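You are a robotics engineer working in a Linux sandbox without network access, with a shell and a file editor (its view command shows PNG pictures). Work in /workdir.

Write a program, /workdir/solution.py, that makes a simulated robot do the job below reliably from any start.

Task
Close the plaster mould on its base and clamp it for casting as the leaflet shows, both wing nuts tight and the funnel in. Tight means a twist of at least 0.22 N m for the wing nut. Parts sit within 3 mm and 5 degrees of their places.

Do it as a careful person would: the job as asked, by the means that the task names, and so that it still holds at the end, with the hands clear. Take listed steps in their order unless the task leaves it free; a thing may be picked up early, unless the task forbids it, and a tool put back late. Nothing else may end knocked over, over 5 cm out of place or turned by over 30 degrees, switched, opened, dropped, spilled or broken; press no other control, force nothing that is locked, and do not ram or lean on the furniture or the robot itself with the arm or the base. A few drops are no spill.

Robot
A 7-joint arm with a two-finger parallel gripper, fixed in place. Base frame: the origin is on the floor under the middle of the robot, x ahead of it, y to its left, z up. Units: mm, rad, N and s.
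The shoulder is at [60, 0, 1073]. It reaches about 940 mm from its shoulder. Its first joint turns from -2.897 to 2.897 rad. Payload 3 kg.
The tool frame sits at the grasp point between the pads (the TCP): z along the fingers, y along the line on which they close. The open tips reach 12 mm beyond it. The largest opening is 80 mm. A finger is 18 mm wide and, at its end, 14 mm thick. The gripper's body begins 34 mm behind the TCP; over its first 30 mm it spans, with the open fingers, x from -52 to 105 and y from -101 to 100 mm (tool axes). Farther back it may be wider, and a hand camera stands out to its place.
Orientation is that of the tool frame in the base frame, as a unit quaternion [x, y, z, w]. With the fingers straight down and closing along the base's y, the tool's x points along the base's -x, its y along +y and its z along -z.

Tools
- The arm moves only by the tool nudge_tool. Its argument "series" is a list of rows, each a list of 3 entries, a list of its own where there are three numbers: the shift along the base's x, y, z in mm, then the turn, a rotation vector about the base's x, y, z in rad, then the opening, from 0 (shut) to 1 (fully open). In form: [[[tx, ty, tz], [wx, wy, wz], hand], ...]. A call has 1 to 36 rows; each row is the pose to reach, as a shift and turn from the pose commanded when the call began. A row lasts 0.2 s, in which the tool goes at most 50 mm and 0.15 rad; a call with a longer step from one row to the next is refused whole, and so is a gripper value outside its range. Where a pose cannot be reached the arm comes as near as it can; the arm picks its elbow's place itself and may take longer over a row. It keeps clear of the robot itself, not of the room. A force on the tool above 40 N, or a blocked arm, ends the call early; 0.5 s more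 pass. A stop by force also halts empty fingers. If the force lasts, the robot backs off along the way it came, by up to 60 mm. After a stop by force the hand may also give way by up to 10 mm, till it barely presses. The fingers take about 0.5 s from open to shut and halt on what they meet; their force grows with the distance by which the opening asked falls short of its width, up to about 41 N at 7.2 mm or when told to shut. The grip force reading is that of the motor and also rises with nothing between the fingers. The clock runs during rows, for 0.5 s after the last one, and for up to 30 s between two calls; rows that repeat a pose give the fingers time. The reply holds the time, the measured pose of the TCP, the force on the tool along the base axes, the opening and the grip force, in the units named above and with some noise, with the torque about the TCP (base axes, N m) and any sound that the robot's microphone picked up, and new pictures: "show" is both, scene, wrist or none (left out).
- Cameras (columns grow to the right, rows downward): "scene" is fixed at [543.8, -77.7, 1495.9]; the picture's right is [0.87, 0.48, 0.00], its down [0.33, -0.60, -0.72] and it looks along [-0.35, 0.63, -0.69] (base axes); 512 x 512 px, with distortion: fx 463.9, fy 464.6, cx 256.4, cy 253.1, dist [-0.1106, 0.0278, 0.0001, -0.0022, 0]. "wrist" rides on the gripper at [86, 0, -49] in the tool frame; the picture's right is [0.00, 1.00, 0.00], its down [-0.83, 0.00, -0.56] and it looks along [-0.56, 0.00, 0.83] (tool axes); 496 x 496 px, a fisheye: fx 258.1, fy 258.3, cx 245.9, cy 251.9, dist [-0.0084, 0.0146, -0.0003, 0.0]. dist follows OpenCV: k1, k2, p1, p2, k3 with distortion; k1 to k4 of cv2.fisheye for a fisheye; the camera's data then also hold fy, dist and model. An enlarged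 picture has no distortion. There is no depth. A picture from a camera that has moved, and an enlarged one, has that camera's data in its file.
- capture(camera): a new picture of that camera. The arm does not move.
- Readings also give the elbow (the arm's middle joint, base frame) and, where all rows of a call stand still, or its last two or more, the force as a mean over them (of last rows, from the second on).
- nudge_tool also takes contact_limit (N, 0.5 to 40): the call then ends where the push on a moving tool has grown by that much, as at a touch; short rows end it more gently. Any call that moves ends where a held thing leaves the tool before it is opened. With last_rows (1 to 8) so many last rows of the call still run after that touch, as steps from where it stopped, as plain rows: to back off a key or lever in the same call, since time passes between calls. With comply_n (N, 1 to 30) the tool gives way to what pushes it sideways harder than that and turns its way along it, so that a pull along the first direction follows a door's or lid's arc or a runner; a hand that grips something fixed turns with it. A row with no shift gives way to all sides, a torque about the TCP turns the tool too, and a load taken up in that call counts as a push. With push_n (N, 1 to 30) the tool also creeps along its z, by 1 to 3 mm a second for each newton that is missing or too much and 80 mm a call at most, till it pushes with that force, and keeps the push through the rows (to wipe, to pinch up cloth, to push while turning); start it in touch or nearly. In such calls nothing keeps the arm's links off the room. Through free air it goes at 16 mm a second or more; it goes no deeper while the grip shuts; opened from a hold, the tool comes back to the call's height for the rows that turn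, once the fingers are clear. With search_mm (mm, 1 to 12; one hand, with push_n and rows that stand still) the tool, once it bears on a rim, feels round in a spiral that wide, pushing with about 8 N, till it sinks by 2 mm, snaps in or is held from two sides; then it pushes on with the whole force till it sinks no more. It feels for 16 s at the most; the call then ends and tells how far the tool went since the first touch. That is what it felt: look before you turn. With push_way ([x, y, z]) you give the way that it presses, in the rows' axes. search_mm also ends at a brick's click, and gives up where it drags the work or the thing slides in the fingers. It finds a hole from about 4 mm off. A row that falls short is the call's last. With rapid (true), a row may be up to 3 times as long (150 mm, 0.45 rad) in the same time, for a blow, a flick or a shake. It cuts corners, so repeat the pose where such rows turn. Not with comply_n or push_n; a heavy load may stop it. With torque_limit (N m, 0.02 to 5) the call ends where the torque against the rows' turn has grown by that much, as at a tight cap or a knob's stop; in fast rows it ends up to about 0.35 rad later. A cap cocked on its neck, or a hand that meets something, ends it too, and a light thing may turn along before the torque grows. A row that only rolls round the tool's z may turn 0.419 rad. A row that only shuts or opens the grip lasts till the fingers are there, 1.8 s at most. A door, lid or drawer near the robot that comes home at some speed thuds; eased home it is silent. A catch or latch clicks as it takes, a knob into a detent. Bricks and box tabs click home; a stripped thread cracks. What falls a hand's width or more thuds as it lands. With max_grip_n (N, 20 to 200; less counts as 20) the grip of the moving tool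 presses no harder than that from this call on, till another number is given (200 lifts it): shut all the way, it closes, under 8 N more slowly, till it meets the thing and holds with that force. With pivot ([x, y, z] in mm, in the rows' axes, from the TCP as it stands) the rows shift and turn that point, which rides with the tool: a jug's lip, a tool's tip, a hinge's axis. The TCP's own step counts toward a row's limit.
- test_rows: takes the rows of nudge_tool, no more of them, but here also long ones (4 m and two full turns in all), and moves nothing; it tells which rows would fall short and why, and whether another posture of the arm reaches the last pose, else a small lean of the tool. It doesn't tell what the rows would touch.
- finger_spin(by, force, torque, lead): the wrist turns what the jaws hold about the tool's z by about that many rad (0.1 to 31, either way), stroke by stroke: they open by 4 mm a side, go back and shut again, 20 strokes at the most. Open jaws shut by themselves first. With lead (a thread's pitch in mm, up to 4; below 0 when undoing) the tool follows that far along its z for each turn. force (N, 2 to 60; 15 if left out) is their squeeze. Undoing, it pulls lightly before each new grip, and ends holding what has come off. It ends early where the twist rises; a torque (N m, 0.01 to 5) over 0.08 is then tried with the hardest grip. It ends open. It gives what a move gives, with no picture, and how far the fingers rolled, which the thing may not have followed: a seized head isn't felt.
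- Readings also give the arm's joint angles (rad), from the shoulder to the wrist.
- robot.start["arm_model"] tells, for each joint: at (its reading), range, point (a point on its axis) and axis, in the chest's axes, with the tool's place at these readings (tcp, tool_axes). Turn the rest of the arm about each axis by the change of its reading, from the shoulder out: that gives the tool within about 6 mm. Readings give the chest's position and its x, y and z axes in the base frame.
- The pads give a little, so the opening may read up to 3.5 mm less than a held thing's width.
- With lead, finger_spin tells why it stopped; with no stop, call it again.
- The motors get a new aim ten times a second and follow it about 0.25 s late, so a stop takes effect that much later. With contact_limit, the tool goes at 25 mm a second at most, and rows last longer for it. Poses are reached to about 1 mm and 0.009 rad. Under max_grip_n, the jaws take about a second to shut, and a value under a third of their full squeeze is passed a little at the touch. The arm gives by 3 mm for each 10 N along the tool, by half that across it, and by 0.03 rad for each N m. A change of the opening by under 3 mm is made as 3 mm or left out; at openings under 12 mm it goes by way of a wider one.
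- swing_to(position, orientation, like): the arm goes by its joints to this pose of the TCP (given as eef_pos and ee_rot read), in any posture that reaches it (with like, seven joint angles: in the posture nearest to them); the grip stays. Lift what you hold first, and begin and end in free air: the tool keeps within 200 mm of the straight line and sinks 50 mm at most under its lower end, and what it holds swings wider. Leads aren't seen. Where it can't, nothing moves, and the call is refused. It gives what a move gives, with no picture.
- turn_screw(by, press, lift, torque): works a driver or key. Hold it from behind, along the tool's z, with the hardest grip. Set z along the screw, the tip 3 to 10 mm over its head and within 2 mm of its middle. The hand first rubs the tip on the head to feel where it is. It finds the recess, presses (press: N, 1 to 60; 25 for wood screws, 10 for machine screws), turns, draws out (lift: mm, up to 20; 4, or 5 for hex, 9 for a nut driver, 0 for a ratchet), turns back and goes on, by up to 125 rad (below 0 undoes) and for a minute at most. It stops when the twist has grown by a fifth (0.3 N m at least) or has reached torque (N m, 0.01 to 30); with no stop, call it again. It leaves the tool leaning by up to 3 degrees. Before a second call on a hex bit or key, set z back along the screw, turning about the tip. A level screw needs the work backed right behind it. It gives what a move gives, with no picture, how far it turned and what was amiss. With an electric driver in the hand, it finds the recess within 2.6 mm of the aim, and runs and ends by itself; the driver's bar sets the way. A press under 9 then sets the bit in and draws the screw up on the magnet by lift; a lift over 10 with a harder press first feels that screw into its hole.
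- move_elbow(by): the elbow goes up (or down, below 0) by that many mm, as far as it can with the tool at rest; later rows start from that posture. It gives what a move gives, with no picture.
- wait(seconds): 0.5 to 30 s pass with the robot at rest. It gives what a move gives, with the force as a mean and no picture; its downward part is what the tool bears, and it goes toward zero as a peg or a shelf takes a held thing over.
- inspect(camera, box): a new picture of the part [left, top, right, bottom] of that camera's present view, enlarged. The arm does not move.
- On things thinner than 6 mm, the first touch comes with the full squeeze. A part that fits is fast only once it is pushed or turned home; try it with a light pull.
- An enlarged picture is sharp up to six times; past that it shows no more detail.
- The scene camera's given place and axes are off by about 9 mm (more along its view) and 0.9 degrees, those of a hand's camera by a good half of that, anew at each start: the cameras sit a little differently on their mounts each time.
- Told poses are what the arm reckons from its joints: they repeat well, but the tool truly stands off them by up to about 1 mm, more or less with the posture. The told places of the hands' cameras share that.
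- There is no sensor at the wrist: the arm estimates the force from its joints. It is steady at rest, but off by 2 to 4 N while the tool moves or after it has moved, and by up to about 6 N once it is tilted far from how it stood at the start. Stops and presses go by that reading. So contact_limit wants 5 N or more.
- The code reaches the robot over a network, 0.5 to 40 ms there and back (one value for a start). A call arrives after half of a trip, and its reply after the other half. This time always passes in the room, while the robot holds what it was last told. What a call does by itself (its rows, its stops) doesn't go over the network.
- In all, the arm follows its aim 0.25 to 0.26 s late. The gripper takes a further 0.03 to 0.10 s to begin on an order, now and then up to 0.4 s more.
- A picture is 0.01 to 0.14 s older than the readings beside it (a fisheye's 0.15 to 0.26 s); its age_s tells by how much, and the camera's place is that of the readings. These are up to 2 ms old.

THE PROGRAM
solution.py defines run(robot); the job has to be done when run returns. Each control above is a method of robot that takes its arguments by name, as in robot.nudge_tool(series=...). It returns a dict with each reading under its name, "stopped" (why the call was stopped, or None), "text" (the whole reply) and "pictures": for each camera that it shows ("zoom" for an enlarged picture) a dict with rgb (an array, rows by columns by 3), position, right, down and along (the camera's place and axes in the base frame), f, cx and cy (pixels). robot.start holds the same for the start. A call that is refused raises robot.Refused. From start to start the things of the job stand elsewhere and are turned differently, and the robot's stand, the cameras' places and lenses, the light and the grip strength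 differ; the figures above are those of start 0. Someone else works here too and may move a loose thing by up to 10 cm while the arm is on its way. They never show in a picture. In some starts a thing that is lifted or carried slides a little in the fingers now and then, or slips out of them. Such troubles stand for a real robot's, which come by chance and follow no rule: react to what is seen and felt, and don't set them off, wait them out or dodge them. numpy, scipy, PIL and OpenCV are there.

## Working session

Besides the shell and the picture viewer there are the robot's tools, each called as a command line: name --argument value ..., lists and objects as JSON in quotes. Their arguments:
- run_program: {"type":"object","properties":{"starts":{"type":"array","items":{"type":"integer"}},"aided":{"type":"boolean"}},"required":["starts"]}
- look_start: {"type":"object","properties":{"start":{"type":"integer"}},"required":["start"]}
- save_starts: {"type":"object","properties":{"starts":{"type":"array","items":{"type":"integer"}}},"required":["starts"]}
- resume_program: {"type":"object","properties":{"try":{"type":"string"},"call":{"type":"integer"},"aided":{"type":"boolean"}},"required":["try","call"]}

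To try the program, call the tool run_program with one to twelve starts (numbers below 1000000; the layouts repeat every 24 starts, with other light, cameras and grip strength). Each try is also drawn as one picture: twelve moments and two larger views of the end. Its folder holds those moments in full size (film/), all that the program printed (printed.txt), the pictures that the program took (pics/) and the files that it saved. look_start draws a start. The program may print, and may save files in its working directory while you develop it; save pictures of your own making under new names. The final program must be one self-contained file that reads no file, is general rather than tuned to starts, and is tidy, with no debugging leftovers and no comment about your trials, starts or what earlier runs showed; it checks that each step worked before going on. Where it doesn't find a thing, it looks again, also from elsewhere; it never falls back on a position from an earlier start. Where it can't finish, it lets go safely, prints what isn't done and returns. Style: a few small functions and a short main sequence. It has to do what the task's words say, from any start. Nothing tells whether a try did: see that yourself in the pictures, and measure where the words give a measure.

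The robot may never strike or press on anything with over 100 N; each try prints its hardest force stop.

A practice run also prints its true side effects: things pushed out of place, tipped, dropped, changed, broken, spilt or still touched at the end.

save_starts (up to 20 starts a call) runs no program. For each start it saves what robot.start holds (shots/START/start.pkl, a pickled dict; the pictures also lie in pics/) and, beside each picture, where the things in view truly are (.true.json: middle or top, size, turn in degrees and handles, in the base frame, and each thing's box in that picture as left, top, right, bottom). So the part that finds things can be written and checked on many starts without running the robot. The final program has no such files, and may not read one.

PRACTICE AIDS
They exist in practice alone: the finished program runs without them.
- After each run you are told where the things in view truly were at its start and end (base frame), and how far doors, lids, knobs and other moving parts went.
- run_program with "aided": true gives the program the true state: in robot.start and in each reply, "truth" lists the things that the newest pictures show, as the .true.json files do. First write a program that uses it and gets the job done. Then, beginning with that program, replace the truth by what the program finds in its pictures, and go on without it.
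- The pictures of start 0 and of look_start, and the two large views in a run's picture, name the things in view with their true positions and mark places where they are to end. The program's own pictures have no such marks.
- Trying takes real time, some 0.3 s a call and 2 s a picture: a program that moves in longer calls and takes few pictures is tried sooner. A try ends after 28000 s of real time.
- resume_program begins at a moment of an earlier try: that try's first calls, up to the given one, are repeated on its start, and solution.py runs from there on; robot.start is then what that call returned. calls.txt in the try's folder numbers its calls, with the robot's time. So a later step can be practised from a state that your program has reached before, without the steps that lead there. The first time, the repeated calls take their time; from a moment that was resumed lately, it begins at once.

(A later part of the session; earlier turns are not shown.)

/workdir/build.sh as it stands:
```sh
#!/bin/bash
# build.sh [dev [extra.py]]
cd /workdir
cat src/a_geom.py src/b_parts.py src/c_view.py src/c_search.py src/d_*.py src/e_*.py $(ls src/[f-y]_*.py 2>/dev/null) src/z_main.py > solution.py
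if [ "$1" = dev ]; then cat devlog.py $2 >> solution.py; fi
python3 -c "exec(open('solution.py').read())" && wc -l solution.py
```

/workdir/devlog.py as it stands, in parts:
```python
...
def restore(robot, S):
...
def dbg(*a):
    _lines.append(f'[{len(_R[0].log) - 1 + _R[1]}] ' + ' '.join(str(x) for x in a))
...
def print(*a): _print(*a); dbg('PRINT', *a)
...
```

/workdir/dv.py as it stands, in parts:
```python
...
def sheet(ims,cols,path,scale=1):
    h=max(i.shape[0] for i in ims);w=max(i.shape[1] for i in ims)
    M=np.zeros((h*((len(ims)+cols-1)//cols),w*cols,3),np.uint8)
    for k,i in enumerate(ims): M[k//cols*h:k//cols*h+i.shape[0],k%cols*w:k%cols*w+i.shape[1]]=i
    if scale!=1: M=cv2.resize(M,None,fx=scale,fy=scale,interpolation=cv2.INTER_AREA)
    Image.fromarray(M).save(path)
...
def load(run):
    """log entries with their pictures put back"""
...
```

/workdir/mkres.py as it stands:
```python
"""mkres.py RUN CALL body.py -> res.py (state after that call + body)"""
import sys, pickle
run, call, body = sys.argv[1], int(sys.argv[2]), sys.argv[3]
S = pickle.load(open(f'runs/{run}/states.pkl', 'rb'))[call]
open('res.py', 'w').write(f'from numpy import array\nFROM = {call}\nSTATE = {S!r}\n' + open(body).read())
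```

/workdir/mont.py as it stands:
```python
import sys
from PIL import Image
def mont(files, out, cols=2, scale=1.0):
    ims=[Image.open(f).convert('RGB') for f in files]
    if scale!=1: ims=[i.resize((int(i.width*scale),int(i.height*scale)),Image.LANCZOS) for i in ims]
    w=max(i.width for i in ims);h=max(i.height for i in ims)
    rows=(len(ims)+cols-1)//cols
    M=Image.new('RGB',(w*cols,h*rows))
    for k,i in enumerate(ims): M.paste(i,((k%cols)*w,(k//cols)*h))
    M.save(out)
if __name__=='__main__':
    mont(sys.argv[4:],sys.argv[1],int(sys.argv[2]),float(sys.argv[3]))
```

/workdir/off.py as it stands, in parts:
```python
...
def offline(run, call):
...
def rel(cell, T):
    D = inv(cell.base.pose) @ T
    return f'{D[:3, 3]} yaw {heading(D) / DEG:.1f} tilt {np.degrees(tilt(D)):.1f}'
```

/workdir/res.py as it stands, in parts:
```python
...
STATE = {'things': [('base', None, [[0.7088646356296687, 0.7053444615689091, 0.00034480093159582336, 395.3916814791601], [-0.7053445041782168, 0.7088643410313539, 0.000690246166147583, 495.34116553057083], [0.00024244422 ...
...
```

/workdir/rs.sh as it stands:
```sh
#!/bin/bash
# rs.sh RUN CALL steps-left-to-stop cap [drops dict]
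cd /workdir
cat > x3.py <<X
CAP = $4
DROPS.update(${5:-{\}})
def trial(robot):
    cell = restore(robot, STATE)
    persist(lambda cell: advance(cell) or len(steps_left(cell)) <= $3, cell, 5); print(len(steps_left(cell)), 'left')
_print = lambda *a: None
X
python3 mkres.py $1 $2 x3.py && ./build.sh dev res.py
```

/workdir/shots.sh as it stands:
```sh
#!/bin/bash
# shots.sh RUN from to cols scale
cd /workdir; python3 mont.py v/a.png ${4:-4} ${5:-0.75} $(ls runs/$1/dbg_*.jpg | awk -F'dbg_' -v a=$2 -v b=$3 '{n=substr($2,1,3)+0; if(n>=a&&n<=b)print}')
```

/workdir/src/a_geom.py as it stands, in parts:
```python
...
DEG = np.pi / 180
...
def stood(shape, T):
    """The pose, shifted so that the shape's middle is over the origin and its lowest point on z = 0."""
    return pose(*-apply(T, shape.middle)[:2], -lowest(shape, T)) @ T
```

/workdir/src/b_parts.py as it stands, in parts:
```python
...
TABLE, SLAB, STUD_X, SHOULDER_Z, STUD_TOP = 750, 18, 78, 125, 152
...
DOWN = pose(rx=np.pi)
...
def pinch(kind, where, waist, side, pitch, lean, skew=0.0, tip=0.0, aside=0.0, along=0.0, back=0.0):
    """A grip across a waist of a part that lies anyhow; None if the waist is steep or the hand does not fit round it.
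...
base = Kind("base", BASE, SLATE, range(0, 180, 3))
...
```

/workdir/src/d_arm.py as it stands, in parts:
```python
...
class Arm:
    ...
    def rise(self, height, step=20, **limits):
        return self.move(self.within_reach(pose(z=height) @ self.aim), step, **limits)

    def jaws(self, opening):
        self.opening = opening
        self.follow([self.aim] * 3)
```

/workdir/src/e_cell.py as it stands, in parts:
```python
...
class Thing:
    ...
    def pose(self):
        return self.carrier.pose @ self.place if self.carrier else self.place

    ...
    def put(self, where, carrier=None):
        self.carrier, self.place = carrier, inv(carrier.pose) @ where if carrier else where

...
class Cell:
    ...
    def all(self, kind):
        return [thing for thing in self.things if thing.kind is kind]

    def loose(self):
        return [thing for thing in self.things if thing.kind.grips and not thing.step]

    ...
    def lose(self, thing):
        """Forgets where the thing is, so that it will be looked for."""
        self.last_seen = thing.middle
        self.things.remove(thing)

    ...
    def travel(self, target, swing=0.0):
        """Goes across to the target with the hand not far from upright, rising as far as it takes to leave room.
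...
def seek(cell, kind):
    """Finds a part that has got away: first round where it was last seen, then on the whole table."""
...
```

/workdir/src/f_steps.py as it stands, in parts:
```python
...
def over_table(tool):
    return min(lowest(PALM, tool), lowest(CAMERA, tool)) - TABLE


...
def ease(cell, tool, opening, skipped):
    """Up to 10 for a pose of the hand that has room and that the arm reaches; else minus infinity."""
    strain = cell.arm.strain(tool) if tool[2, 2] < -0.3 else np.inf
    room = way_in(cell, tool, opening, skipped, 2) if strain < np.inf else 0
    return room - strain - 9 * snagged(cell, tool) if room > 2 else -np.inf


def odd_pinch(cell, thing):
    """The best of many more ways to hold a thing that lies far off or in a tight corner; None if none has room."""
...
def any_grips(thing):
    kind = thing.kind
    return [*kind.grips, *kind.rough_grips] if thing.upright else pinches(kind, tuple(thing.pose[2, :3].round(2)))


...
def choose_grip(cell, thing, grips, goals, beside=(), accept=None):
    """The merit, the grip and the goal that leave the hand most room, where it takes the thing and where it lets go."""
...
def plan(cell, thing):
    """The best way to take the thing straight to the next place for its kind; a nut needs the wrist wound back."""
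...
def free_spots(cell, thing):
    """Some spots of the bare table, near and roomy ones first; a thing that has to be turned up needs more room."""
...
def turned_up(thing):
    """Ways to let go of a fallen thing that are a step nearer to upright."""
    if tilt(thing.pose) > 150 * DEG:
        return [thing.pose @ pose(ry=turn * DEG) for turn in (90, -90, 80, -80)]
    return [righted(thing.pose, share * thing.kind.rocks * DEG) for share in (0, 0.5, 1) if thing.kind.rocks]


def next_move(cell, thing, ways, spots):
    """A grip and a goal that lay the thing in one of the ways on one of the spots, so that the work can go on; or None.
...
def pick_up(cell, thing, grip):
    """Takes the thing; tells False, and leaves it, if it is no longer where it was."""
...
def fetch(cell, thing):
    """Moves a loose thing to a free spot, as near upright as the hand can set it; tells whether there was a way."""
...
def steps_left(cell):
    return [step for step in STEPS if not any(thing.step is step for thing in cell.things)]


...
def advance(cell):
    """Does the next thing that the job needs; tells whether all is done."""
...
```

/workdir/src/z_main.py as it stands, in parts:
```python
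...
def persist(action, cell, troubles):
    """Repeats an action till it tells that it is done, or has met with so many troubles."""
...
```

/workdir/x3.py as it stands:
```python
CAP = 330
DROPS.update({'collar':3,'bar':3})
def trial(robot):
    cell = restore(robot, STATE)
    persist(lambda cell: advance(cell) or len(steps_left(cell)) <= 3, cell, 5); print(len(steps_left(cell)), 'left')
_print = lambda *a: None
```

```bash
cd /workdir && python3 - <<'EOF'
import dv, cv2, numpy as np
A=dv.load('043_start241'); B=dv.load('041_start241')
def z(L,i): return L[i][2]['pictures']['zoom']['rgb']
a=[i+124 for i,(n,k,r) in enumerate(A) if n=='inspect']; print(a)
b=[i for i,(n,k,r) in enumerate(B) if n=='inspect' and 124<i<147]; print(b)
ims=[z(A,i-124) for i in (218,229,235)]+[z(B,i) for i in (b[0],b[-2],b[-1])]
dv.sheet(ims,3,'v/a.png')
EOF
```

```text
[129, 130, 152, 154, 156, 160, 161, 184, 186, 188, 192, 193, 210, 212, 214, 218, 219, 226, 229, 235, 239, 240, 262, 264, 266, 270, 271]
[128, 129, 136, 139, 145]
```

View /workdir/v/a.png

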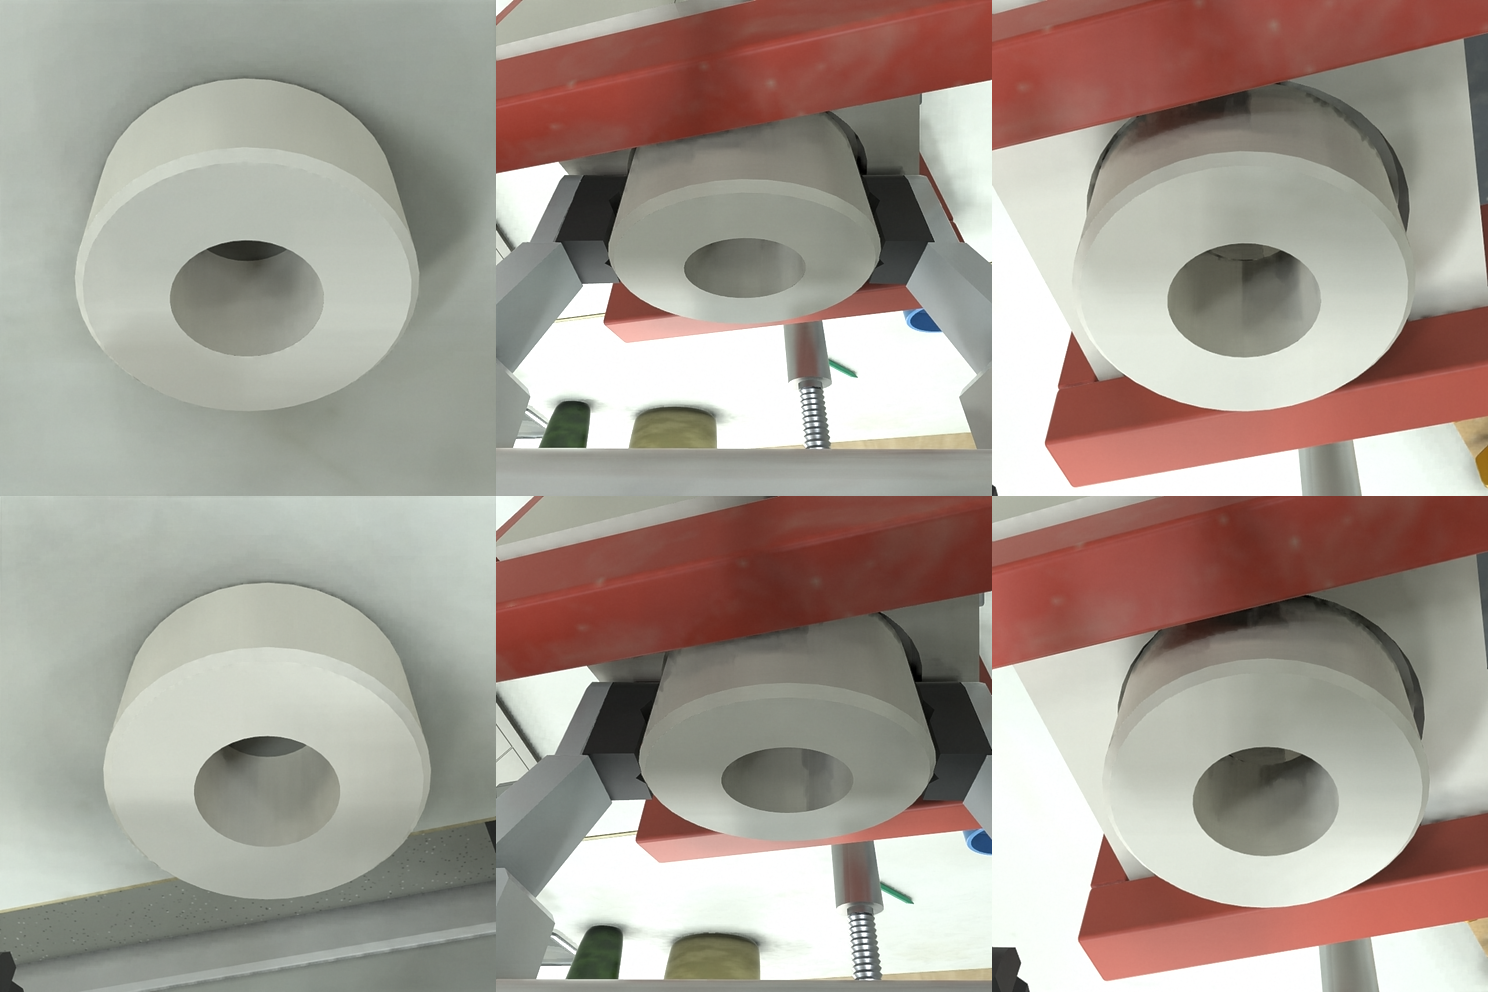

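```bash
cd /workdir && sed -i 's/cell, 5); print/cell, 10); print/' rs.sh && ./rs.sh 041_start241 42 7 300 "{'mould half':3}"
```

```text
1665 solution.py
```

resume_program --try "041_start241" --call 42 --aided true

```text
start 241: the program ran to its end; ended at 523 s after 128 calls; force stops 0; side effects: none; picture: runs/044_start241/film.png
truly, at the start (base frame, mm): plaster foot plug middle [427.0, 661.0, 761.0], turned -130.0 degrees; plaster mould half middle [289.0, 748.0, 802.0], turned 176.0 degrees; plaster mould half middle [647.0, 397.0, 802.0], turned -53.0 degrees; mould yoke middle [488.0, 234.0, 773.0], turned 35.0 degrees; mould yoke middle [552.0, 318.0, 773.0], turned -149.0 degrees; plaster collar middle [201.0, 468.0, 763.0], turned 48.0 degrees; clamp bar middle [327.0, 340.0, 758.0], turned 148.0 degrees; slip funnel middle [152.0, 624.0, 788.0], turned 148.0 degrees; wing nut middle [205.0, 592.0, 791.0], turned 58.0 degrees; wing nut middle [246.0, 567.0, 791.0], turned 58.0 degrees; red picture tile middle [658.0, 71.0, 757.0], turned 140.0 degrees; casting base middle [396.0, 495.0, 835.0], turned -45.0 degrees; blue picture tile middle [721.0, 141.0, 757.0], turned -140.0 degrees
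truly, at the end (base frame, mm): plaster mould half middle [383.0, 482.0, 820.0], turned 135.0 degrees; plaster mould half middle [410.0, 508.0, 820.0], turned -45.0 degrees; mould yoke middle [488.0, 234.0, 773.0], turned 35.0 degrees; mould yoke middle [552.0, 318.0, 773.0], turned -149.0 degrees; plaster collar middle [201.0, 468.0, 763.0], turned 48.0 degrees; clamp bar middle [327.0, 340.0, 758.0], turned 148.0 degrees; slip funnel middle [152.0, 624.0, 788.0], turned 148.0 degrees; wing nut middle [205.0, 592.0, 791.0], turned 58.0 degrees; wing nut middle [246.0, 567.0, 791.0], turned 58.0 degrees; casting base middle [396.0, 495.0, 835.0], turned -45.0 degrees; funnel rest middle [195.0, 598.0, 768.0], turned -32.0 degrees; leaflet middle [598.0, 758.0, 883.0], turned -59.0 degrees
truly, parts that move: spares box back clip turns from 0 (shut) to 120 (open) degrees: 0 at the start, 0 to 0 on the way, 0 at the end
```

```bash
cd /workdir; r=$(ls -t runs | head -1); echo $r; grep -v "fit \|measure base.*  $\|reach 160" runs/$r/dbg.txt | cut -c1-150 | head -60
```

```text
044_start241
[43] PICK mould half cost 0.0 lean 0 w 34 [247.7 112.8  81.1] yaw -8.6 tilt 0.1 room 30 spare 86 twist 92 swing 0
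[52] DROP mould half row 17 of 25 [ -0.2  12.2 150.6] yaw -0.1 tilt 0.1 w 0.0
[52] PRINT Trouble: the part slipped out of the fingers.
[72] ANYHOW mould half 3 reach 53 score 0.80 next 0.54 [37.3 25.1 -0.1] yaw -0.5 tilt 0.1 47s | true off [1.  2.3 0.5] tilt 0
[72] PICK mould half cost 0.0 lean 0 w 34 [37.5 50.2 98.9] yaw -0.5 tilt 0.1 room 7 spare 158 twist 83 swing 0
[81] DROP mould half row 3 of 12 [ 37.5  25.  139.6] yaw -0.2 tilt 0.2 w 0.0
[81] PRINT Trouble: the part slipped out of the fingers.
[101] ANYHOW mould half 3 reach 53 score 0.81 next 0.53 [37.  24.6  0.2] yaw -0.2 tilt 0.2 42s | true off [0.6 2.5 0.6] tilt 0
[101] PICK mould half cost 0.0 lean 0 w 34 [37.1 50.1 99.1] yaw -0.2 tilt 0.2 room 7 spare 157 twist 83 swing 0
[110] DROP mould half row 6 of 12 [ -0.2  12.6 111.6] yaw 0.2 tilt 0.2 w 0.0
[110] PRINT Trouble: the part slipped out of the fingers.
[130] ANYHOW mould half 3 reach 53 score 0.85 next 0.56 [ 3.2 13.8  0.1] yaw 0.4 tilt 0.1 44s | true off [1.5 1.7 0.5] tilt 0
[130] PICK mould half cost 0.0 lean 0 w 34 [ 2.9 38.9 99. ] yaw 0.4 tilt 0.1 room 21 spare 164 twist 80 swing 0
[140] grasp mould half [0.3 0.2 0.2] [ 0.2 -0.1  0.1] 0.97 w 33.4 
[143] lower True [ 0.2  0.5 -0.8] [0.1, -1.6, -2.1]
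[144] grasp mould half [-0.1  0.1 -0. ] [ 0. -0.  0.] 0.96 w 33.4 
[150] measure mould half  0.93 by [ 0.1 -0.   0.4] [ 0.2  0.  -0. ] [-0.2  0.1 -0.3] yaw -0.0 tilt 0.0 
[150] PICK mould half cost 0.0 lean 0 w 34 [-248.5   96.    81. ] yaw 41.0 tilt 0.1 room 30 spare 26 twist 103 swing 0
[160] grasp mould half [-0.5 -0.4  0.2] [-0.6 -0.2  0.6] 0.89 w 33.4 
[163] lower True [ 0.1  0.3 -0.4] [0.8, -2.6, -2.2]
[164] grasp mould half [ 0.  -0.1 -0.1] [-0.1  0.   0.2] 0.94 w 33.4 
[170] measure mould half  0.94 by [-0.1  0.   0. ] [ 0.1 -0.1  0. ] [-0.1  0.5 -0.3] yaw 180.0 tilt 0.1 
[170] PRINT 7 left
[170] cpu 400
```

```bash
cd /workdir && cat > tp.sh <<'EOF'
#!/bin/bash
# tp.sh RUN CALL steps-left-to-stop cap kind "rx,ry" x y yaw height
cd /workdir
cat > x3.py <<X
CAP = $4
def trial(robot):
    cell = restore(robot, STATE); arm = cell.arm; K = $5
    thing = max((t for t in cell.loose() if t.kind is K), key=lambda t: plan(cell, t)[0])
    rx, ry = $6
    goals = [cell.base.pose @ pose($7, $8, -SLAB + ${10}, rz=a * DEG) @ stood(K.shape, pose(rx=rx * DEG, ry=ry * DEG)) for a in $9]
    _, grip, goal = choose_grip(cell, thing, any_grips(thing), goals)
    while not pick_up(cell, thing, grip): pass
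    cell.travel(goal @ inv(thing.place)); thing.put(thing.pose); arm.jaws(80); arm.rise(60); cell.lose(thing); dbg('TOPPLED')
    persist(lambda cell: advance(cell) or len(steps_left(cell)) <= $3, cell, 8); print(len(steps_left(cell)), 'left')
_print = lambda *a: None
X
python3 mkres.py $1 $2 x3.py && ./build.sh dev res.py
EOF
chmod +x tp.sh; cat > last.sh <<'EOF'
#!/bin/bash
cd /workdir; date; r=$(ls -t runs | head -1); echo $r; grep -v "\] fit \|measure base.*  $\|reach 160" runs/$r/dbg.txt | cut -c1-150 | head -${1:-50}
EOF
chmod +x last.sh; ./tp.sh 041_start241 42 8 220 half "-35,0" -200 20 "(0,30,60,90,180)" 4
```

```text
1670 solution.py
```

resume_program --try "041_start241" --call 42 --aided true

```text
start 241: the program ran to its end; ended at 242 s after 46 calls; force stops 0; side effects: none; picture: runs/045_start241/film.png
truly, at the start (base frame, mm): plaster foot plug middle [427.0, 661.0, 761.0], turned -130.0 degrees; plaster mould half middle [289.0, 748.0, 802.0], turned 176.0 degrees; plaster mould half middle [647.0, 397.0, 802.0], turned -53.0 degrees; mould yoke middle [488.0, 234.0, 773.0], turned 35.0 degrees; mould yoke middle [552.0, 318.0, 773.0], turned -149.0 degrees; plaster collar middle [201.0, 468.0, 763.0], turned 48.0 degrees; clamp bar middle [327.0, 340.0, 758.0], turned 148.0 degrees; slip funnel middle [152.0, 624.0, 788.0], turned 148.0 degrees; wing nut middle [205.0, 592.0, 791.0], turned 58.0 degrees; wing nut middle [246.0, 567.0, 791.0], turned 58.0 degrees; red picture tile middle [658.0, 71.0, 757.0], turned 140.0 degrees; casting base middle [396.0, 495.0, 835.0], turned -45.0 degrees; blue picture tile middle [721.0, 141.0, 757.0], turned -140.0 degrees
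truly, at the end (base frame, mm): plaster foot plug middle [396.0, 495.0, 779.0], turned 155.0 degrees; plaster mould half middle [409.0, 508.0, 820.0], turned -45.0 degrees; plaster mould half middle [265.0, 648.0, 774.0], turned 50.0 degrees; mould yoke middle [488.0, 234.0, 773.0], turned 35.0 degrees; mould yoke middle [552.0, 318.0, 773.0], turned -149.0 degrees; plaster collar middle [201.0, 468.0, 763.0], turned 48.0 degrees; clamp bar middle [327.0, 340.0, 758.0], turned 148.0 degrees; slip funnel middle [152.0, 624.0, 788.0], turned 148.0 degrees; wing nut middle [204.0, 591.0, 791.0], turned 58.0 degrees; wing nut middle [245.0, 565.0, 791.0], turned 58.0 degrees; casting base middle [396.0, 495.0, 835.0], turned -45.0 degrees; funnel rest middle [194.0, 597.0, 768.0], turned -32.0 degrees; leaflet middle [598.0, 758.0, 883.0], turned -59.0 degrees
truly, parts that move: spares box back clip turns from 0 (shut) to 120 (open) degrees: 0 at the start, 0 to 0 on the way, 0 at the end
```

```bash
cd /workdir && ./last.sh
```

```text
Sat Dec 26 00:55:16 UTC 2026
045_start241
[43] PICK mould half cost 0.0 lean 0 w 34 [247.7 112.8  81.1] yaw -8.6 tilt 0.1 room 30 spare 86 twist 92 swing 0
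[55] TOPPLED
[68] ANYHOW mould half 3 reach 53 score 0.88 next 0.74 [-148.8   20.    23.4] yaw 95.1 tilt 90.0 34s | true off [-0.6  0.4 -3.1] tilt 90
[68] PICK mould half cost 0.0 lean 0 w 34 [-248.3   96.    80.7] yaw -139.0 tilt 0.1 room 30 spare 26 twist -77 swing 0
[78] grasp mould half [0.  0.5 3.5] [ 1.3  0.1 -0.1] 0.95 w 33.0 
[81] lower True [-0.2  0.5 -0.3] [0.6, -2.4, -1.0]
[82] grasp mould half [-0.  0. -0.] [-0.   0.1  0. ] 0.96 w 33.0 
[88] measure mould half  0.91 by [ 0.5 -0.1  0.1] [-0.   0.1  0.5] [ 0.   0.1 -0.2] yaw 0.5 tilt 0.0 
[88] PRINT 8 left
[88] cpu 105
```

```bash
cd /workdir && cat > t32.py <<'EOF'
exec(open('off.py').read())
import time
c=offline(sys.argv[1],int(sys.argv[2])); t=next(t for t in c.loose() if not t.upright); print(rel(c,t.pose))
for w in t.kind.waists:
    G=[(p,pinch(t.kind,t.pose,w,s,p,1)) for s in (1,-1) for p in range(-35,56,10)]
    print(w,[(p,round(ease(c,t.pose@g.start,g.opening,[t]),1)) for p,g in G if g])
t0=time.time(); m=next_move(c,t,turned_up(t)+[t.pose],free_spots(c,t)); print(m and (m[0].cost,rel(c,m[1]),rel(c,t.pose@m[0].start@DOWN)),time.time()-t0)
g=odd_pinch(c,t); print(g and (g.cost,rel(c,t.pose@g.start@DOWN),g.width))
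EOF
python3 t32.py 045_start241 88; ./shots.sh 045_start241 55 68 2 1
```

```text
[-148.8   20.4   23.9] yaw 95.2 tilt 89.9
((30, 21, 80), array([0., 1., 0.]), 42) []
((-30, 21, 80), array([0., 1., 0.]), 42) []
((39, 2, 54), array([1., 0., 0.]), 26) [(-35, -inf), (-25, -inf), (-15, -inf), (-5, -inf), (5, np.float64(7.1)), (15, np.float64(8.4)), (25, np.float64(4.2)), (35, -inf), (45, -inf), (-35, -inf), (-25, np.float64(5.9)), (-15, 10), (-5, 10), (5, 10), (15, np.float64(8.9)), (25, np.float64(4.6)), (35, -inf), (45, -inf)]
((-39, 2, 54), array([1., 0., 0.]), 26) [(-35, -inf), (-25, -inf), (-15, -inf), (-5, -inf), (5, -inf), (15, -inf), (25, -inf), (35, -inf), (45, -inf), (-35, -inf), (-25, -inf), (-15, -inf), (-5, -inf), (5, -inf), (15, -inf), (25, -inf), (35, -inf), (45, -inf)]
(np.float64(1.0), '[263.9 109.   -6.4] yaw 65.2 tilt 6.0', '[-206.1   54.4   22. ] yaw 5.2 tilt 24.9') 2.2503771781921387
(np.float64(0.07265738731480827), '[-206.2   54.2   22. ] yaw 5.2 tilt 0.6', 26)
```

View /workdir/v/a.png

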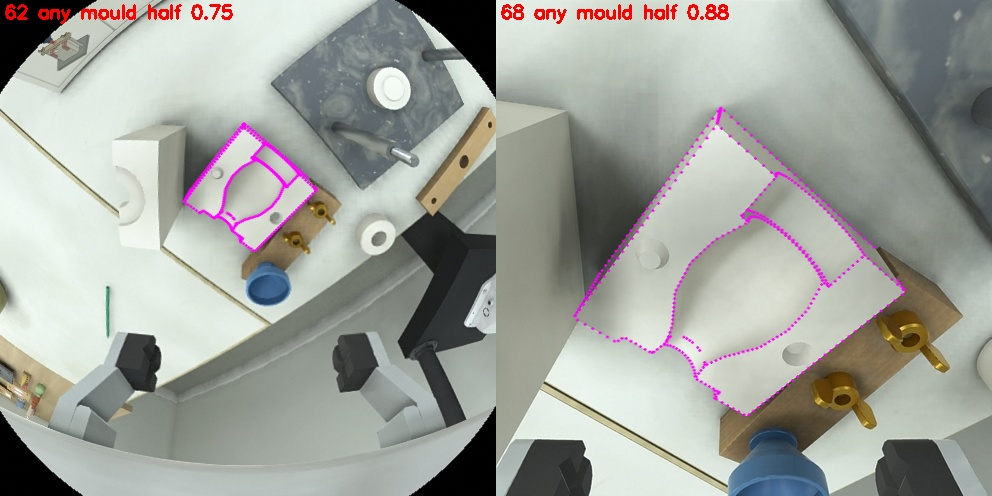

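```bash
cd /workdir && ./rs.sh 045_start241 88 7 160
```

```text
1665 solution.py
```

resume_program --try "045_start241" --call 88 --aided true

```text
start 241: the program ran to its end; ended at 408 s after 54 calls; force stops 0; side effects: none; picture: runs/046_start241/film.png
truly, at the start (base frame, mm): plaster foot plug middle [427.0, 661.0, 761.0], turned -130.0 degrees; plaster mould half middle [289.0, 748.0, 802.0], turned 176.0 degrees; plaster mould half middle [647.0, 397.0, 802.0], turned -53.0 degrees; mould yoke middle [488.0, 234.0, 773.0], turned 35.0 degrees; mould yoke middle [552.0, 318.0, 773.0], turned -149.0 degrees; plaster collar middle [201.0, 468.0, 763.0], turned 48.0 degrees; clamp bar middle [327.0, 340.0, 758.0], turned 148.0 degrees; slip funnel middle [152.0, 624.0, 788.0], turned 148.0 degrees; wing nut middle [205.0, 592.0, 791.0], turned 58.0 degrees; wing nut middle [246.0, 567.0, 791.0], turned 58.0 degrees; red picture tile middle [658.0, 71.0, 757.0], turned 140.0 degrees; casting base middle [396.0, 495.0, 835.0], turned -45.0 degrees; blue picture tile middle [721.0, 141.0, 757.0], turned -140.0 degrees
truly, at the end (base frame, mm): plaster mould half middle [409.0, 508.0, 820.0], turned -45.0 degrees; plaster mould half middle [383.0, 481.0, 820.0], turned 135.0 degrees; mould yoke middle [488.0, 234.0, 773.0], turned 35.0 degrees; mould yoke middle [552.0, 318.0, 773.0], turned -149.0 degrees; plaster collar middle [201.0, 468.0, 763.0], turned 48.0 degrees; clamp bar middle [327.0, 340.0, 758.0], turned 148.0 degrees; slip funnel middle [152.0, 624.0, 788.0], turned 147.0 degrees; wing nut middle [204.0, 591.0, 791.0], turned 58.0 degrees; wing nut middle [245.0, 565.0, 791.0], turned 58.0 degrees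; casting base middle [396.0, 495.0, 835.0], turned -45.0 degrees; funnel rest middle [194.0, 597.0, 768.0], turned -32.0 degrees; leaflet middle [598.0, 758.0, 883.0], turned -59.0 degrees
truly, parts that move: spares box back clip turns from 0 (shut) to 120 (open) degrees: 0 at the start, 0 to 0 on the way, 0 at the end
```

```bash
cd /workdir && ./last.sh
```

```text
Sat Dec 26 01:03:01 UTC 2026
046_start241
[89] PICK mould half cost 1.0 lean 0 w 26 [-206.1   54.4   22. ] yaw 5.2 tilt 24.9 room 5 spare 39 twist 69 swing 0
[98] PUT mould half [263.9 109.   -6.4] yaw 65.2 tilt 6.0 tool [273.3 147.5  47.1] yaw -24.7 tilt 59.0 room 6
[104] grasp mould half [ 0.7  0.4 -0.7] [ 0.7 -6.5  4.2] 0.59 w 29.0 
[122] ANYHOW mould half 3 reach 53 score 0.88 next 0.65 [257.2 112.3 -18.1] yaw 59.7 tilt 0.0 36s | true off [-0.3  3.1  0.3] tilt 0
[122] PICK mould half cost 0.0 lean 0 w 34 [235.7 124.9  81.2] yaw -120.3 tilt 0.0 room 30 spare 76 twist -21 swing 0
[132] grasp mould half [ 0.1 -0.4 -0.6] [-0.1 -0.  -0.1] 0.89 w 33.3 
[135] lower True [-0.   0.3 -0.8] [-2.5, -3.8, 5.4]
[136] grasp mould half [-0.   0.  -0.1] [-0.1 -0.   0. ] 0.95 w 33.3 
[142] measure mould half  0.84 by [-0.1  0.3  0.6] [ 0.1 -0.4  0.3] [ 0.3 -0.4  0.2] yaw -179.8 tilt 0.2 
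[142] PRINT 7 left
[142] cpu 102
```

```bash
cd /workdir && ./tp.sh 041_start241 124 4 200 collar "0,62" 220 -20 "range(0,360,30)" 3
```

```text
1670 solution.py
```

resume_program --try "041_start241" --call 124 --aided true

```text
start 241: the program ran to its end; ended at 324 s after 48 calls; force stops 0; side effects: none; picture: runs/047_start241/film.png
truly, at the start (base frame, mm): plaster foot plug middle [427.0, 661.0, 761.0], turned -130.0 degrees; plaster mould half middle [289.0, 748.0, 802.0], turned 176.0 degrees; plaster mould half middle [647.0, 397.0, 802.0], turned -53.0 degrees; mould yoke middle [488.0, 234.0, 773.0], turned 35.0 degrees; mould yoke middle [552.0, 318.0, 773.0], turned -149.0 degrees; plaster collar middle [201.0, 468.0, 763.0], turned 48.0 degrees; clamp bar middle [327.0, 340.0, 758.0], turned 148.0 degrees; slip funnel middle [152.0, 624.0, 788.0], turned 148.0 degrees; wing nut middle [205.0, 592.0, 791.0], turned 58.0 degrees; wing nut middle [246.0, 567.0, 791.0], turned 58.0 degrees; red picture tile middle [658.0, 71.0, 757.0], turned 140.0 degrees; casting base middle [396.0, 495.0, 835.0], turned -45.0 degrees; blue picture tile middle [721.0, 141.0, 757.0], turned -140.0 degrees
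truly, at the end (base frame, mm): plaster mould half middle [383.0, 482.0, 820.0], turned 135.0 degrees; plaster mould half middle [409.0, 508.0, 820.0], turned -45.0 degrees; mould yoke middle [425.0, 466.0, 864.0], turned 135.0 degrees; mould yoke middle [368.0, 524.0, 864.0], turned -45.0 degrees; plaster collar middle [396.0, 495.0, 881.0], turned -60.0 degrees; clamp bar middle [327.0, 340.0, 758.0], turned 148.0 degrees; slip funnel middle [152.0, 624.0, 788.0], turned 148.0 degrees; wing nut middle [205.0, 592.0, 791.0], turned 58.0 degrees; wing nut middle [246.0, 567.0, 791.0], turned 58.0 degrees; casting base middle [396.0, 495.0, 835.0], turned -45.0 degrees; funnel rest middle [195.0, 598.0, 768.0], turned -32.0 degrees; leaflet middle [598.0, 758.0, 883.0], turned -59.0 degrees
truly, parts that move: spares box back clip turns from 0 (shut) to 120 (open) degrees: 0 at the start, 0 to 0 on the way, 0 at the end
```

```bash
cd /workdir && ./last.sh
```

```text
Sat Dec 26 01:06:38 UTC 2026
047_start241
[125] PICK collar cost 3.0 lean 0 w 56 [-118.2 -157.     4.3] yaw -30.1 tilt 24.0 room 14 spare 224 twist 32 swing 0
[139] TOPPLED
[151] ANYHOW collar 3 reach 36 score 0.81 next 0.31 [188.5  -5.9 -17.9] yaw 44.9 tilt 0.2 8s | true off [-0.2  0.1 -0. ] tilt 0
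[151] PICK collar cost 0.0 lean 0 w 56 [188.5  -6.    1.7] yaw 44.9 tilt 0.2 room 19 spare 204 twist 142 swing 0
[163] grasp collar [ 0.2 -0.1 -0.4] [0.1 0.  0. ] 0.90 w 55.7 
[165] lower True [0.6 0.2 0.9] [-1.4, -2.3, 1.9]
[166] grasp collar [ 0.   0.  -0.1] [-0.1  0.2  0. ] 0.96 w 55.7 
[172] measure collar  0.90 by [-0.2 -0.5 -1.3] [-0.2  0.2 -0. ] [-0.   0.2 99.7] yaw -15.0 tilt 0.1 
[172] PRINT 4 left
[172] cpu 37
```

```bash
cd /workdir && ./tp.sh 041_start241 124 4 200 collar "0,86" 220 -20 "range(0,360,30)" 3; sed -i 's/    _, grip, goal = choose_grip(cell, thing, any_grips(thing), goals)/    _, grip, goal = choose_grip(cell, thing, any_grips(thing), [g @ pose(rz=a * DEG) for g in goals for a in (range(0, 360, 30) if len(K.turns) == 1 else [0])])/' tp.sh; ./tp.sh 041_start241 124 4 200 collar "0,86" 220 -20 "range(0,360,30)" 3
```

```text
1670 solution.py
1670 solution.py
```

resume_program --try "041_start241" --call 124 --aided true

```text
start 241: the program ran to its end; ended at 399 s after 83 calls; force stops 0; side effects: none; picture: runs/048_start241/film.png
truly, at the start (base frame, mm): plaster foot plug middle [427.0, 661.0, 761.0], turned -130.0 degrees; plaster mould half middle [289.0, 748.0, 802.0], turned 176.0 degrees; plaster mould half middle [647.0, 397.0, 802.0], turned -53.0 degrees; mould yoke middle [488.0, 234.0, 773.0], turned 35.0 degrees; mould yoke middle [552.0, 318.0, 773.0], turned -149.0 degrees; plaster collar middle [201.0, 468.0, 763.0], turned 48.0 degrees; clamp bar middle [327.0, 340.0, 758.0], turned 148.0 degrees; slip funnel middle [152.0, 624.0, 788.0], turned 148.0 degrees; wing nut middle [205.0, 592.0, 791.0], turned 58.0 degrees; wing nut middle [246.0, 567.0, 791.0], turned 58.0 degrees; red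 picture tile middle [658.0, 71.0, 757.0], turned 140.0 degrees; casting base middle [396.0, 495.0, 835.0], turned -45.0 degrees; blue picture tile middle [721.0, 141.0, 757.0], turned -140.0 degrees
truly, at the end (base frame, mm): plaster mould half middle [383.0, 482.0, 820.0], turned 135.0 degrees; plaster mould half middle [409.0, 508.0, 820.0], turned -45.0 degrees; mould yoke middle [425.0, 466.0, 864.0], turned 135.0 degrees; mould yoke middle [368.0, 524.0, 864.0], turned -45.0 degrees; plaster collar middle [396.0, 495.0, 881.0], turned -72.0 degrees; clamp bar middle [327.0, 340.0, 758.0], turned 148.0 degrees; slip funnel middle [152.0, 624.0, 788.0], turned 148.0 degrees; wing nut middle [205.0, 592.0, 791.0], turned 58.0 degrees; wing nut middle [246.0, 567.0, 791.0], turned 58.0 degrees; casting base middle [396.0, 495.0, 835.0], turned -45.0 degrees; funnel rest middle [195.0, 598.0, 768.0], turned -32.0 degrees; leaflet middle [598.0, 758.0, 883.0], turned -59.0 degrees
truly, parts that move: spares box back clip turns from 0 (shut) to 120 (open) degrees: 0 at the start, 0 to 0 on the way, 0 at the end
```

```bash
cd /workdir && ./last.sh
```

```text
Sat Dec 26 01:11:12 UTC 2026
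048_start241
[125] PICK collar cost 3.0 lean 0 w 56 [-118.2 -157.     4.3] yaw 74.9 tilt 24.0 room 2 spare 232 twist 137 swing 0
[140] TOPPLED
[153] ANYHOW collar 3 reach 36 score 0.89 next 0.89 [235.2 -20.3  10.5] yaw -90.1 tilt 90.0 5s | true off [-0.4  0.2  0.4] tilt 90
[153] PICK collar cost 1.4 lean 0 w 56 [225.2 -20.3  10.5] yaw -0.1 tilt 35.0 room 11 spare 165 twist 101 swing 0
[162] PUT collar [280.    0.  -11.1] yaw 89.9 tilt 0.0 tool [280.   -0.    4.9] yaw 180.0 tilt 55.0 room 5
[168] grasp collar [ 0.3 -0.1 -0.3] [0.  0.2 0. ] 0.87 w 54.7 
[186] ANYHOW collar 3 reach 36 score 0.79 next 0.34 [279.1   0.4 -17.8] yaw 44.9 tilt 0.1 5s | true off [-0.4  0.8  0.1] tilt 0
[186] PICK collar cost 0.0 lean 0 w 56 [279.1   0.4   1.7] yaw 44.9 tilt 0.1 room 30 spare 179 twist 151 swing 0
[198] grasp collar [-0.  -0.1 -0.6] [-0.1  0.3  0. ] 0.91 w 54.7 
[200] lower True [-0.1  0.   0.4] [1.6, -1.4, 0.3]
[201] grasp collar [-0.  0. -0.] [-0.  0.  0.] 0.95 w 54.7 
[207] measure collar  0.88 by [ 0.1 -0.3 -0.7] [-0.2  0.1 -0. ] [-0.  -0.3 99.8] yaw -15.2 tilt 0.1 
[207] PRINT 4 left
[207] cpu 49
```

```bash
cd /workdir && cat > x3.py <<'EOF'
CAP = 220
def trial(robot):
    cell = restore(robot, STATE); arm = cell.arm; K = plug
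    for ry in (86, 170):
        thing = cell.all(K)[0]
        goals = [cell.base.pose @ pose(190, 60, -SLAB + 3, rz=a * DEG) @ stood(K.shape, pose(ry=ry * DEG)) for a in range(0, 360, 30)]
        goals = [cell.base.pose @ pose(-170, 60, -SLAB + 3, rz=a * DEG) @ stood(K.shape, pose(ry=ry * DEG)) @ pose(rz=b * DEG) for a in range(0, 360, 30) for b in range(0, 360, 15)]
        _, grip, goal = choose_grip(cell, thing, any_grips(thing), goals)
        while not pick_up(cell, thing, grip): pass
        cell.travel(goal @ inv(thing.place)); thing.put(thing.pose); arm.jaws(80); arm.rise(60); cell.lose(thing); dbg('TOPPLED')
        seek(cell, K)
    persist(lambda cell: advance(cell) or len(steps_left(cell)) <= 9, cell, 8); print(len(steps_left(cell)), 'left')
_print = lambda *a: None
EOF
python3 mkres.py 041_start241 19 x3.py && ./build.sh dev res.py
```

```text
1672 solution.py
```

resume_program --try "041_start241" --call 19 --aided true

```text
start 241: the program ran to its end; ended at 48 s after 1 calls; force stops 0; side effects: none; picture: runs/049_start241/film.png
truly, at the start (base frame, mm): plaster foot plug middle [427.0, 661.0, 761.0], turned -130.0 degrees; plaster mould half middle [289.0, 748.0, 802.0], turned 176.0 degrees; plaster mould half middle [647.0, 397.0, 802.0], turned -53.0 degrees; mould yoke middle [488.0, 234.0, 773.0], turned 35.0 degrees; mould yoke middle [552.0, 318.0, 773.0], turned -149.0 degrees; plaster collar middle [201.0, 468.0, 763.0], turned 48.0 degrees; clamp bar middle [327.0, 340.0, 758.0], turned 148.0 degrees; slip funnel middle [152.0, 624.0, 788.0], turned 148.0 degrees; wing nut middle [205.0, 592.0, 791.0], turned 58.0 degrees; wing nut middle [246.0, 567.0, 791.0], turned 58.0 degrees; red picture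 tile middle [658.0, 71.0, 757.0], turned 140.0 degrees; casting base middle [396.0, 495.0, 835.0], turned -45.0 degrees; blue picture tile middle [721.0, 141.0, 757.0], turned -140.0 degrees
truly, at the end (base frame, mm): plaster foot plug middle [427.0, 661.0, 761.0], turned -130.0 degrees; plaster mould half middle [289.0, 748.0, 802.0], turned 176.0 degrees; plaster mould half middle [647.0, 397.0, 802.0], turned -53.0 degrees; mould yoke middle [488.0, 234.0, 773.0], turned 35.0 degrees; mould yoke middle [552.0, 318.0, 773.0], turned -149.0 degrees; plaster collar middle [201.0, 468.0, 763.0], turned 48.0 degrees; clamp bar middle [327.0, 340.0, 758.0], turned 148.0 degrees; slip funnel middle [152.0, 624.0, 788.0], turned 148.0 degrees; wing nut middle [205.0, 592.0, 791.0], turned 58.0 degrees; wing nut middle [246.0, 567.0, 791.0], turned 58.0 degrees; blue picture tile middle [721.0, 141.0, 757.0], turned -140.0 degrees; casting base middle [396.0, 495.0, 835.0], turned -45.0 degrees; red picture tile middle [658.0, 71.0, 757.0], turned 140.0 degrees; spares box back clip middle [884.0, 417.0, 836.0], turned to 0.0 degrees (shut 0.0, open 120.0); orange picture tile middle [728.0, 7.0, 757.0], turned 55.0 degrees
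truly, parts that move: spares box back clip turns from 0 (shut) to 120 (open) degrees: 0 at the start, 0 to 0 on the way, 0 at the end
```

```bash
cd /workdir && ./last.sh
```

```text
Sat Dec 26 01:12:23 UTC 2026
049_start241
[20] Traceback (most recent call last):
  File "solution.py", line 1653, in run
    try: globals().get('trial', _run)(robot)
         ~~~~~~~~~~~~~~~~~~~~~~~~~~~~^^^^^^^
  File "solution.py", line 1668, in trial
    while not pick_up(cell, thing, grip): pass
              ~~~~~~~^^^^^^^^^^^^^^^^^^^
  File "solution.py", line 1627, in pick_up
    A = thing.pose @ g.start
                     ^^^^^^^
AttributeError: 'NoneType' object has no attribute 'start'

[20] cpu 3
```

```bash
cd /workdir && cat > x3.py <<'EOF'
CAP = 220
def trial(robot):
    cell = restore(robot, STATE); arm = cell.arm; K = plug
    fetch(cell, cell.all(K)[0])
    for rys in ((80, 76), (170, 160, 150)):
        thing = cell.all(K)[0]
        goals = [cell.base.pose @ pose(x, y, -SLAB + 8, rz=a * DEG) @ stood(K.shape, pose(ry=ry * DEG)) @ pose(rz=b * DEG) for ry in rys for x, y in ((-170, 40), (160, 50), (300, 0)) for a in range(0, 360, 30) for b in range(0, 360, 15)]
        for grip, goal in ((g, G) for g in any_grips(thing) if ease(cell, thing.pose @ g.start, g.opening, [thing]) > 0 for G in goals if (G @ g.tool)[2, 2] < -.45 and over_table(G @ g.tool) > 3):
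            if ease(cell, goal @ grip.tool, 80, [thing]) > 0: break
        while not pick_up(cell, thing, grip): pass
        cell.travel(goal @ inv(thing.place)); thing.put(thing.pose); arm.jaws(80); arm.rise(60); cell.lose(thing); dbg('TOPPLED')
        seek(cell, K)
    persist(lambda cell: advance(cell) or len(steps_left(cell)) <= 9, cell, 8); print(len(steps_left(cell)), 'left')
_print = lambda *a: None
EOF
python3 mkres.py 041_start241 19 x3.py && ./build.sh dev res.py
```

```text
1673 solution.py
```

resume_program --try "041_start241" --call 19 --aided true

```text
start 241: the program ran to its end; ended at 190 s after 57 calls; force stops 0; side effects: none; picture: runs/050_start241/film.png
truly, at the start (base frame, mm): plaster foot plug middle [427.0, 661.0, 761.0], turned -130.0 degrees; plaster mould half middle [289.0, 748.0, 802.0], turned 176.0 degrees; plaster mould half middle [647.0, 397.0, 802.0], turned -53.0 degrees; mould yoke middle [488.0, 234.0, 773.0], turned 35.0 degrees; mould yoke middle [552.0, 318.0, 773.0], turned -149.0 degrees; plaster collar middle [201.0, 468.0, 763.0], turned 48.0 degrees; clamp bar middle [327.0, 340.0, 758.0], turned 148.0 degrees; slip funnel middle [152.0, 624.0, 788.0], turned 148.0 degrees; wing nut middle [205.0, 592.0, 791.0], turned 58.0 degrees; wing nut middle [246.0, 567.0, 791.0], turned 58.0 degrees; red picture tile middle [658.0, 71.0, 757.0], turned 140.0 degrees; casting base middle [396.0, 495.0, 835.0], turned -45.0 degrees; blue picture tile middle [721.0, 141.0, 757.0], turned -140.0 degrees
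truly, at the end (base frame, mm): plaster foot plug middle [617.0, 287.0, 774.0], turned -137.0 degrees; plaster mould half middle [289.0, 748.0, 802.0], turned 176.0 degrees; plaster mould half middle [647.0, 397.0, 802.0], turned -53.0 degrees; mould yoke middle [488.0, 234.0, 773.0], turned 35.0 degrees; mould yoke middle [552.0, 318.0, 773.0], turned -149.0 degrees; plaster collar middle [201.0, 468.0, 763.0], turned 48.0 degrees; clamp bar middle [327.0, 340.0, 758.0], turned 148.0 degrees; slip funnel middle [152.0, 624.0, 788.0], turned 148.0 degrees; wing nut middle [205.0, 592.0, 791.0], turned 58.0 degrees; wing nut middle [246.0, 567.0, 791.0], turned 58.0 degrees; blue picture tile middle [721.0, 141.0, 757.0], turned -140.0 degrees; red picture tile middle [658.0, 71.0, 757.0], turned 140.0 degrees; orange picture tile middle [728.0, 7.0, 757.0], turned 55.0 degrees; spares box back clip middle [884.0, 417.0, 836.0], turned to 0.0 degrees (shut 0.0, open 120.0); black kidney rib middle [934.0, 467.0, 763.0]; leaflet middle [1102.0, 140.0, 883.0], turned -45.0 degrees
truly, parts that move: spares box back clip turns from 0 (shut) to 120 (open) degrees: 0 at the start, 0 to 0 on the way, 0 at the end
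```

```bash
cd /workdir && ./last.sh
```

```text
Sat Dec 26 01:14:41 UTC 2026
050_start241
[20] PICK plug cost 0.0 lean 0 w 48 [-95.  137.4  -3.5] yaw 60.0 tilt 0.0 room 17 spare 38 twist 134 swing 0
[29] PUT plug [-140.  120.  -18.] yaw -90.0 tilt 0.0 tool [-140.   120.    -3.5] yaw -30.0 tilt 0.0 room 9
[34] grasp plug [ 0.7 -0.1 -0.6] [0.3 0.  0. ] 0.86 w 47.0 
[39] PICK plug cost 3.0 lean 0 w 48 [-140.1  119.9   -0.9] yaw -0.0 tilt 24.0 room 4 spare 57 twist 70 swing 0
[54] TOPPLED
[67] ANYHOW plug 3 reach 33 score 0.87 next 0.74 [292.5   8.9   5.9] yaw 88.3 tilt 90.0 7s | true off [-0.6  0.2  0. ] tilt 90
[67] PICK plug cost 3.0 lean 0 w 48 [309.7   8.4   5.9] yaw 178.3 tilt 66.0 room -6 spare 49 twist -73 swing 0
[76] Traceback (most recent call last):
  File "solution.py", line 1653, in run
    try: globals().get('trial', _run)(robot)
         ~~~~~~~~~~~~~~~~~~~~~~~~~~~~^^^^^^^
  File "solution.py", line 1669, in trial
    while not pick_up(cell, thing, grip): pass
              ~~~~~~~^^^^^^^^^^^^^^^^^^^
  File "solution.py", line 1629, in pick_up
    return _pu(cell, thing, g)
  File "solution.py", line 1268, in pick_up
    raise Trouble(f"the {name} was not taken up")
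<run_path>.Trouble: the plug was not taken up

[76] cpu 36
```

```bash
cd /workdir && python3 t32.py 050_start241 67 | tail -3 | cut -c1-400;  ./rs.sh 050_start241 67 9 160
```

```text
((0, 0, 10), array([0., 0., 1.]), 21) [(-35, -inf), (-25, -inf), (-15, -inf), (-5, -inf), (5, -inf), (15, -inf), (25, -inf), (35, -inf), (45, -inf), (55, -inf), (-35, -inf), (-25, -inf), (-15, np.float64(3.4)), (-5, np.float64(8.2)), (5, 10), (15, -inf), (25, -inf), (35, -inf), (45, -inf), (55, -inf)]
(np.float64(1.4), '[320.  20. -11.] yaw -91.7 tilt 0.0', '[305.5   8.5   5.9] yaw -1.7 tilt 35.0') 2.49165415763855
(np.float64(0.04890148459949091), '[302.5   8.6   5.9] yaw -91.8 tilt 0.5', 21)
1665 solution.py
```

resume_program --try "050_start241" --call 67 --aided true

```text
start 241: the program ran to its end; ended at 472 s after 115 calls; force stops 0; side effects: none; picture: runs/051_start241/film.png
truly, at the start (base frame, mm): plaster foot plug middle [427.0, 661.0, 761.0], turned -130.0 degrees; plaster mould half middle [289.0, 748.0, 802.0], turned 176.0 degrees; plaster mould half middle [647.0, 397.0, 802.0], turned -53.0 degrees; mould yoke middle [488.0, 234.0, 773.0], turned 35.0 degrees; mould yoke middle [552.0, 318.0, 773.0], turned -149.0 degrees; plaster collar middle [201.0, 468.0, 763.0], turned 48.0 degrees; clamp bar middle [327.0, 340.0, 758.0], turned 148.0 degrees; slip funnel middle [152.0, 624.0, 788.0], turned 148.0 degrees; wing nut middle [205.0, 592.0, 791.0], turned 58.0 degrees; wing nut middle [246.0, 567.0, 791.0], turned 58.0 degrees; red picture tile middle [658.0, 71.0, 757.0], turned 140.0 degrees; casting base middle [396.0, 495.0, 835.0], turned -45.0 degrees; blue picture tile middle [721.0, 141.0, 757.0], turned -140.0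 degrees
truly, at the end (base frame, mm): plaster foot plug middle [396.0, 495.0, 779.0], turned 44.0 degrees; plaster mould half middle [289.0, 748.0, 802.0], turned 176.0 degrees; plaster mould half middle [647.0, 397.0, 802.0], turned -53.0 degrees; mould yoke middle [550.0, 320.0, 773.0], turned -149.0 degrees; plaster collar middle [201.0, 468.0, 763.0], turned 48.0 degrees; clamp bar middle [327.0, 340.0, 758.0], turned 148.0 degrees; slip funnel middle [152.0, 624.0, 788.0], turned 148.0 degrees; wing nut middle [205.0, 592.0, 791.0], turned 58.0 degrees; wing nut middle [246.0, 567.0, 791.0], turned 58.0 degrees; casting base middle [396.0, 495.0, 835.0], turned -45.0 degrees; funnel rest middle [195.0, 598.0, 768.0], turned -32.0 degrees; leaflet middle [598.0, 758.0, 883.0], turned -59.0 degrees
truly, parts that move: spares box back clip turns from 0 (shut) to 120 (open) degrees: 0 at the start, 0 to 0 on the way, 0 at the end
```

```bash
cd /workdir && ./last.sh
```

```text
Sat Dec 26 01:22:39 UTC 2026
051_start241
[68] PICK plug cost 1.4 lean 0 w 48 [305.5   8.5   5.9] yaw -1.7 tilt 35.0 room 3 spare 111 twist 106 swing 0
[73] PRINT Trouble: the plug is not where it was.
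[87] ANYHOW plug 3 reach 33 score 0.73 next 0.39 [346.6  20.    2.6] yaw -65.0 tilt 179.9 9s | true off [-0.7  0.5  0.3] tilt 180
[87] PICK plug cost 2.3 lean 0 w 48 [346.6  20.   -2.2] yaw -50.1 tilt 25.0 room 5 spare 157 twist 61 swing 0
[96] PUT plug [330.3 -60.9  15.7] yaw 175.8 tilt 100.0 tool [325.3 -60.5  14.9] yaw -162.4 tilt 56.0 room 9
[101] grasp plug [ 0.  -0.1 -0.8] [-0.3  0.1  0. ] 0.98 w 47.4 
[119] ANYHOW plug 3 reach 33 score 0.84 next 0.74 [340.6 -52.6   6. ] yaw -98.0 tilt 90.1 6s | true off [-0.6  0.7  0.1] tilt 90
[119] PICK plug cost 0.2 lean 0 w 48 [327.7 -50.8   6. ] yaw 171.9 tilt 5.1 room 8 spare 215 twist -76 swing 0
[128] PUT plug [325.2 -60.7   1. ] yaw -98.1 tilt 30.0 tool [318.8 -59.8  12.2] yaw 171.9 tilt 55.0 room 13
[133] grasp plug [-0.9 -0.1  0.1] [ 0.  -0.2  0. ] 0.94 w 46.6 
[151] ANYHOW plug 3 reach 33 score 0.89 next 0.71 [324.7 -59.  -18.1] yaw 45.0 tilt 0.2 7s | true off [ 0.   0.  -0.5] tilt 0
[151] PICK plug cost 0.0 lean 0 w 48 [324.7 -59.   -3.6] yaw 15.0 tilt 0.2 room 4 spare 219 twist 127 swing 0
[165] grasp plug [ 0.7 -0.1 -0.4] [0.1 0.3 0. ] 0.88 w 47.4 
[167] lower False [ 0.3 -0.3  2.4] [-0.6, -0.5, 2.2]
[173] grasp plug [ 0.  -0.   2.5] [-0.1  0.1  0. ] 0.85 w 47.0 
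[175] lower True [ 1.   0.  -0.6] [-0.4, -1.7, 1.6]
[176] grasp plug [-0.2  0.1 -0. ] [0.  0.4 0. ] 0.90 w 47.0 
[182] measure plug  0.84 by [-0.6 -0.1  0.2] [ 0.   0.2 -0. ] [ 0.2  0.1 -0.4] yaw 60.1 tilt 0.1 
[182] PRINT 9 left
[182] cpu 116
```

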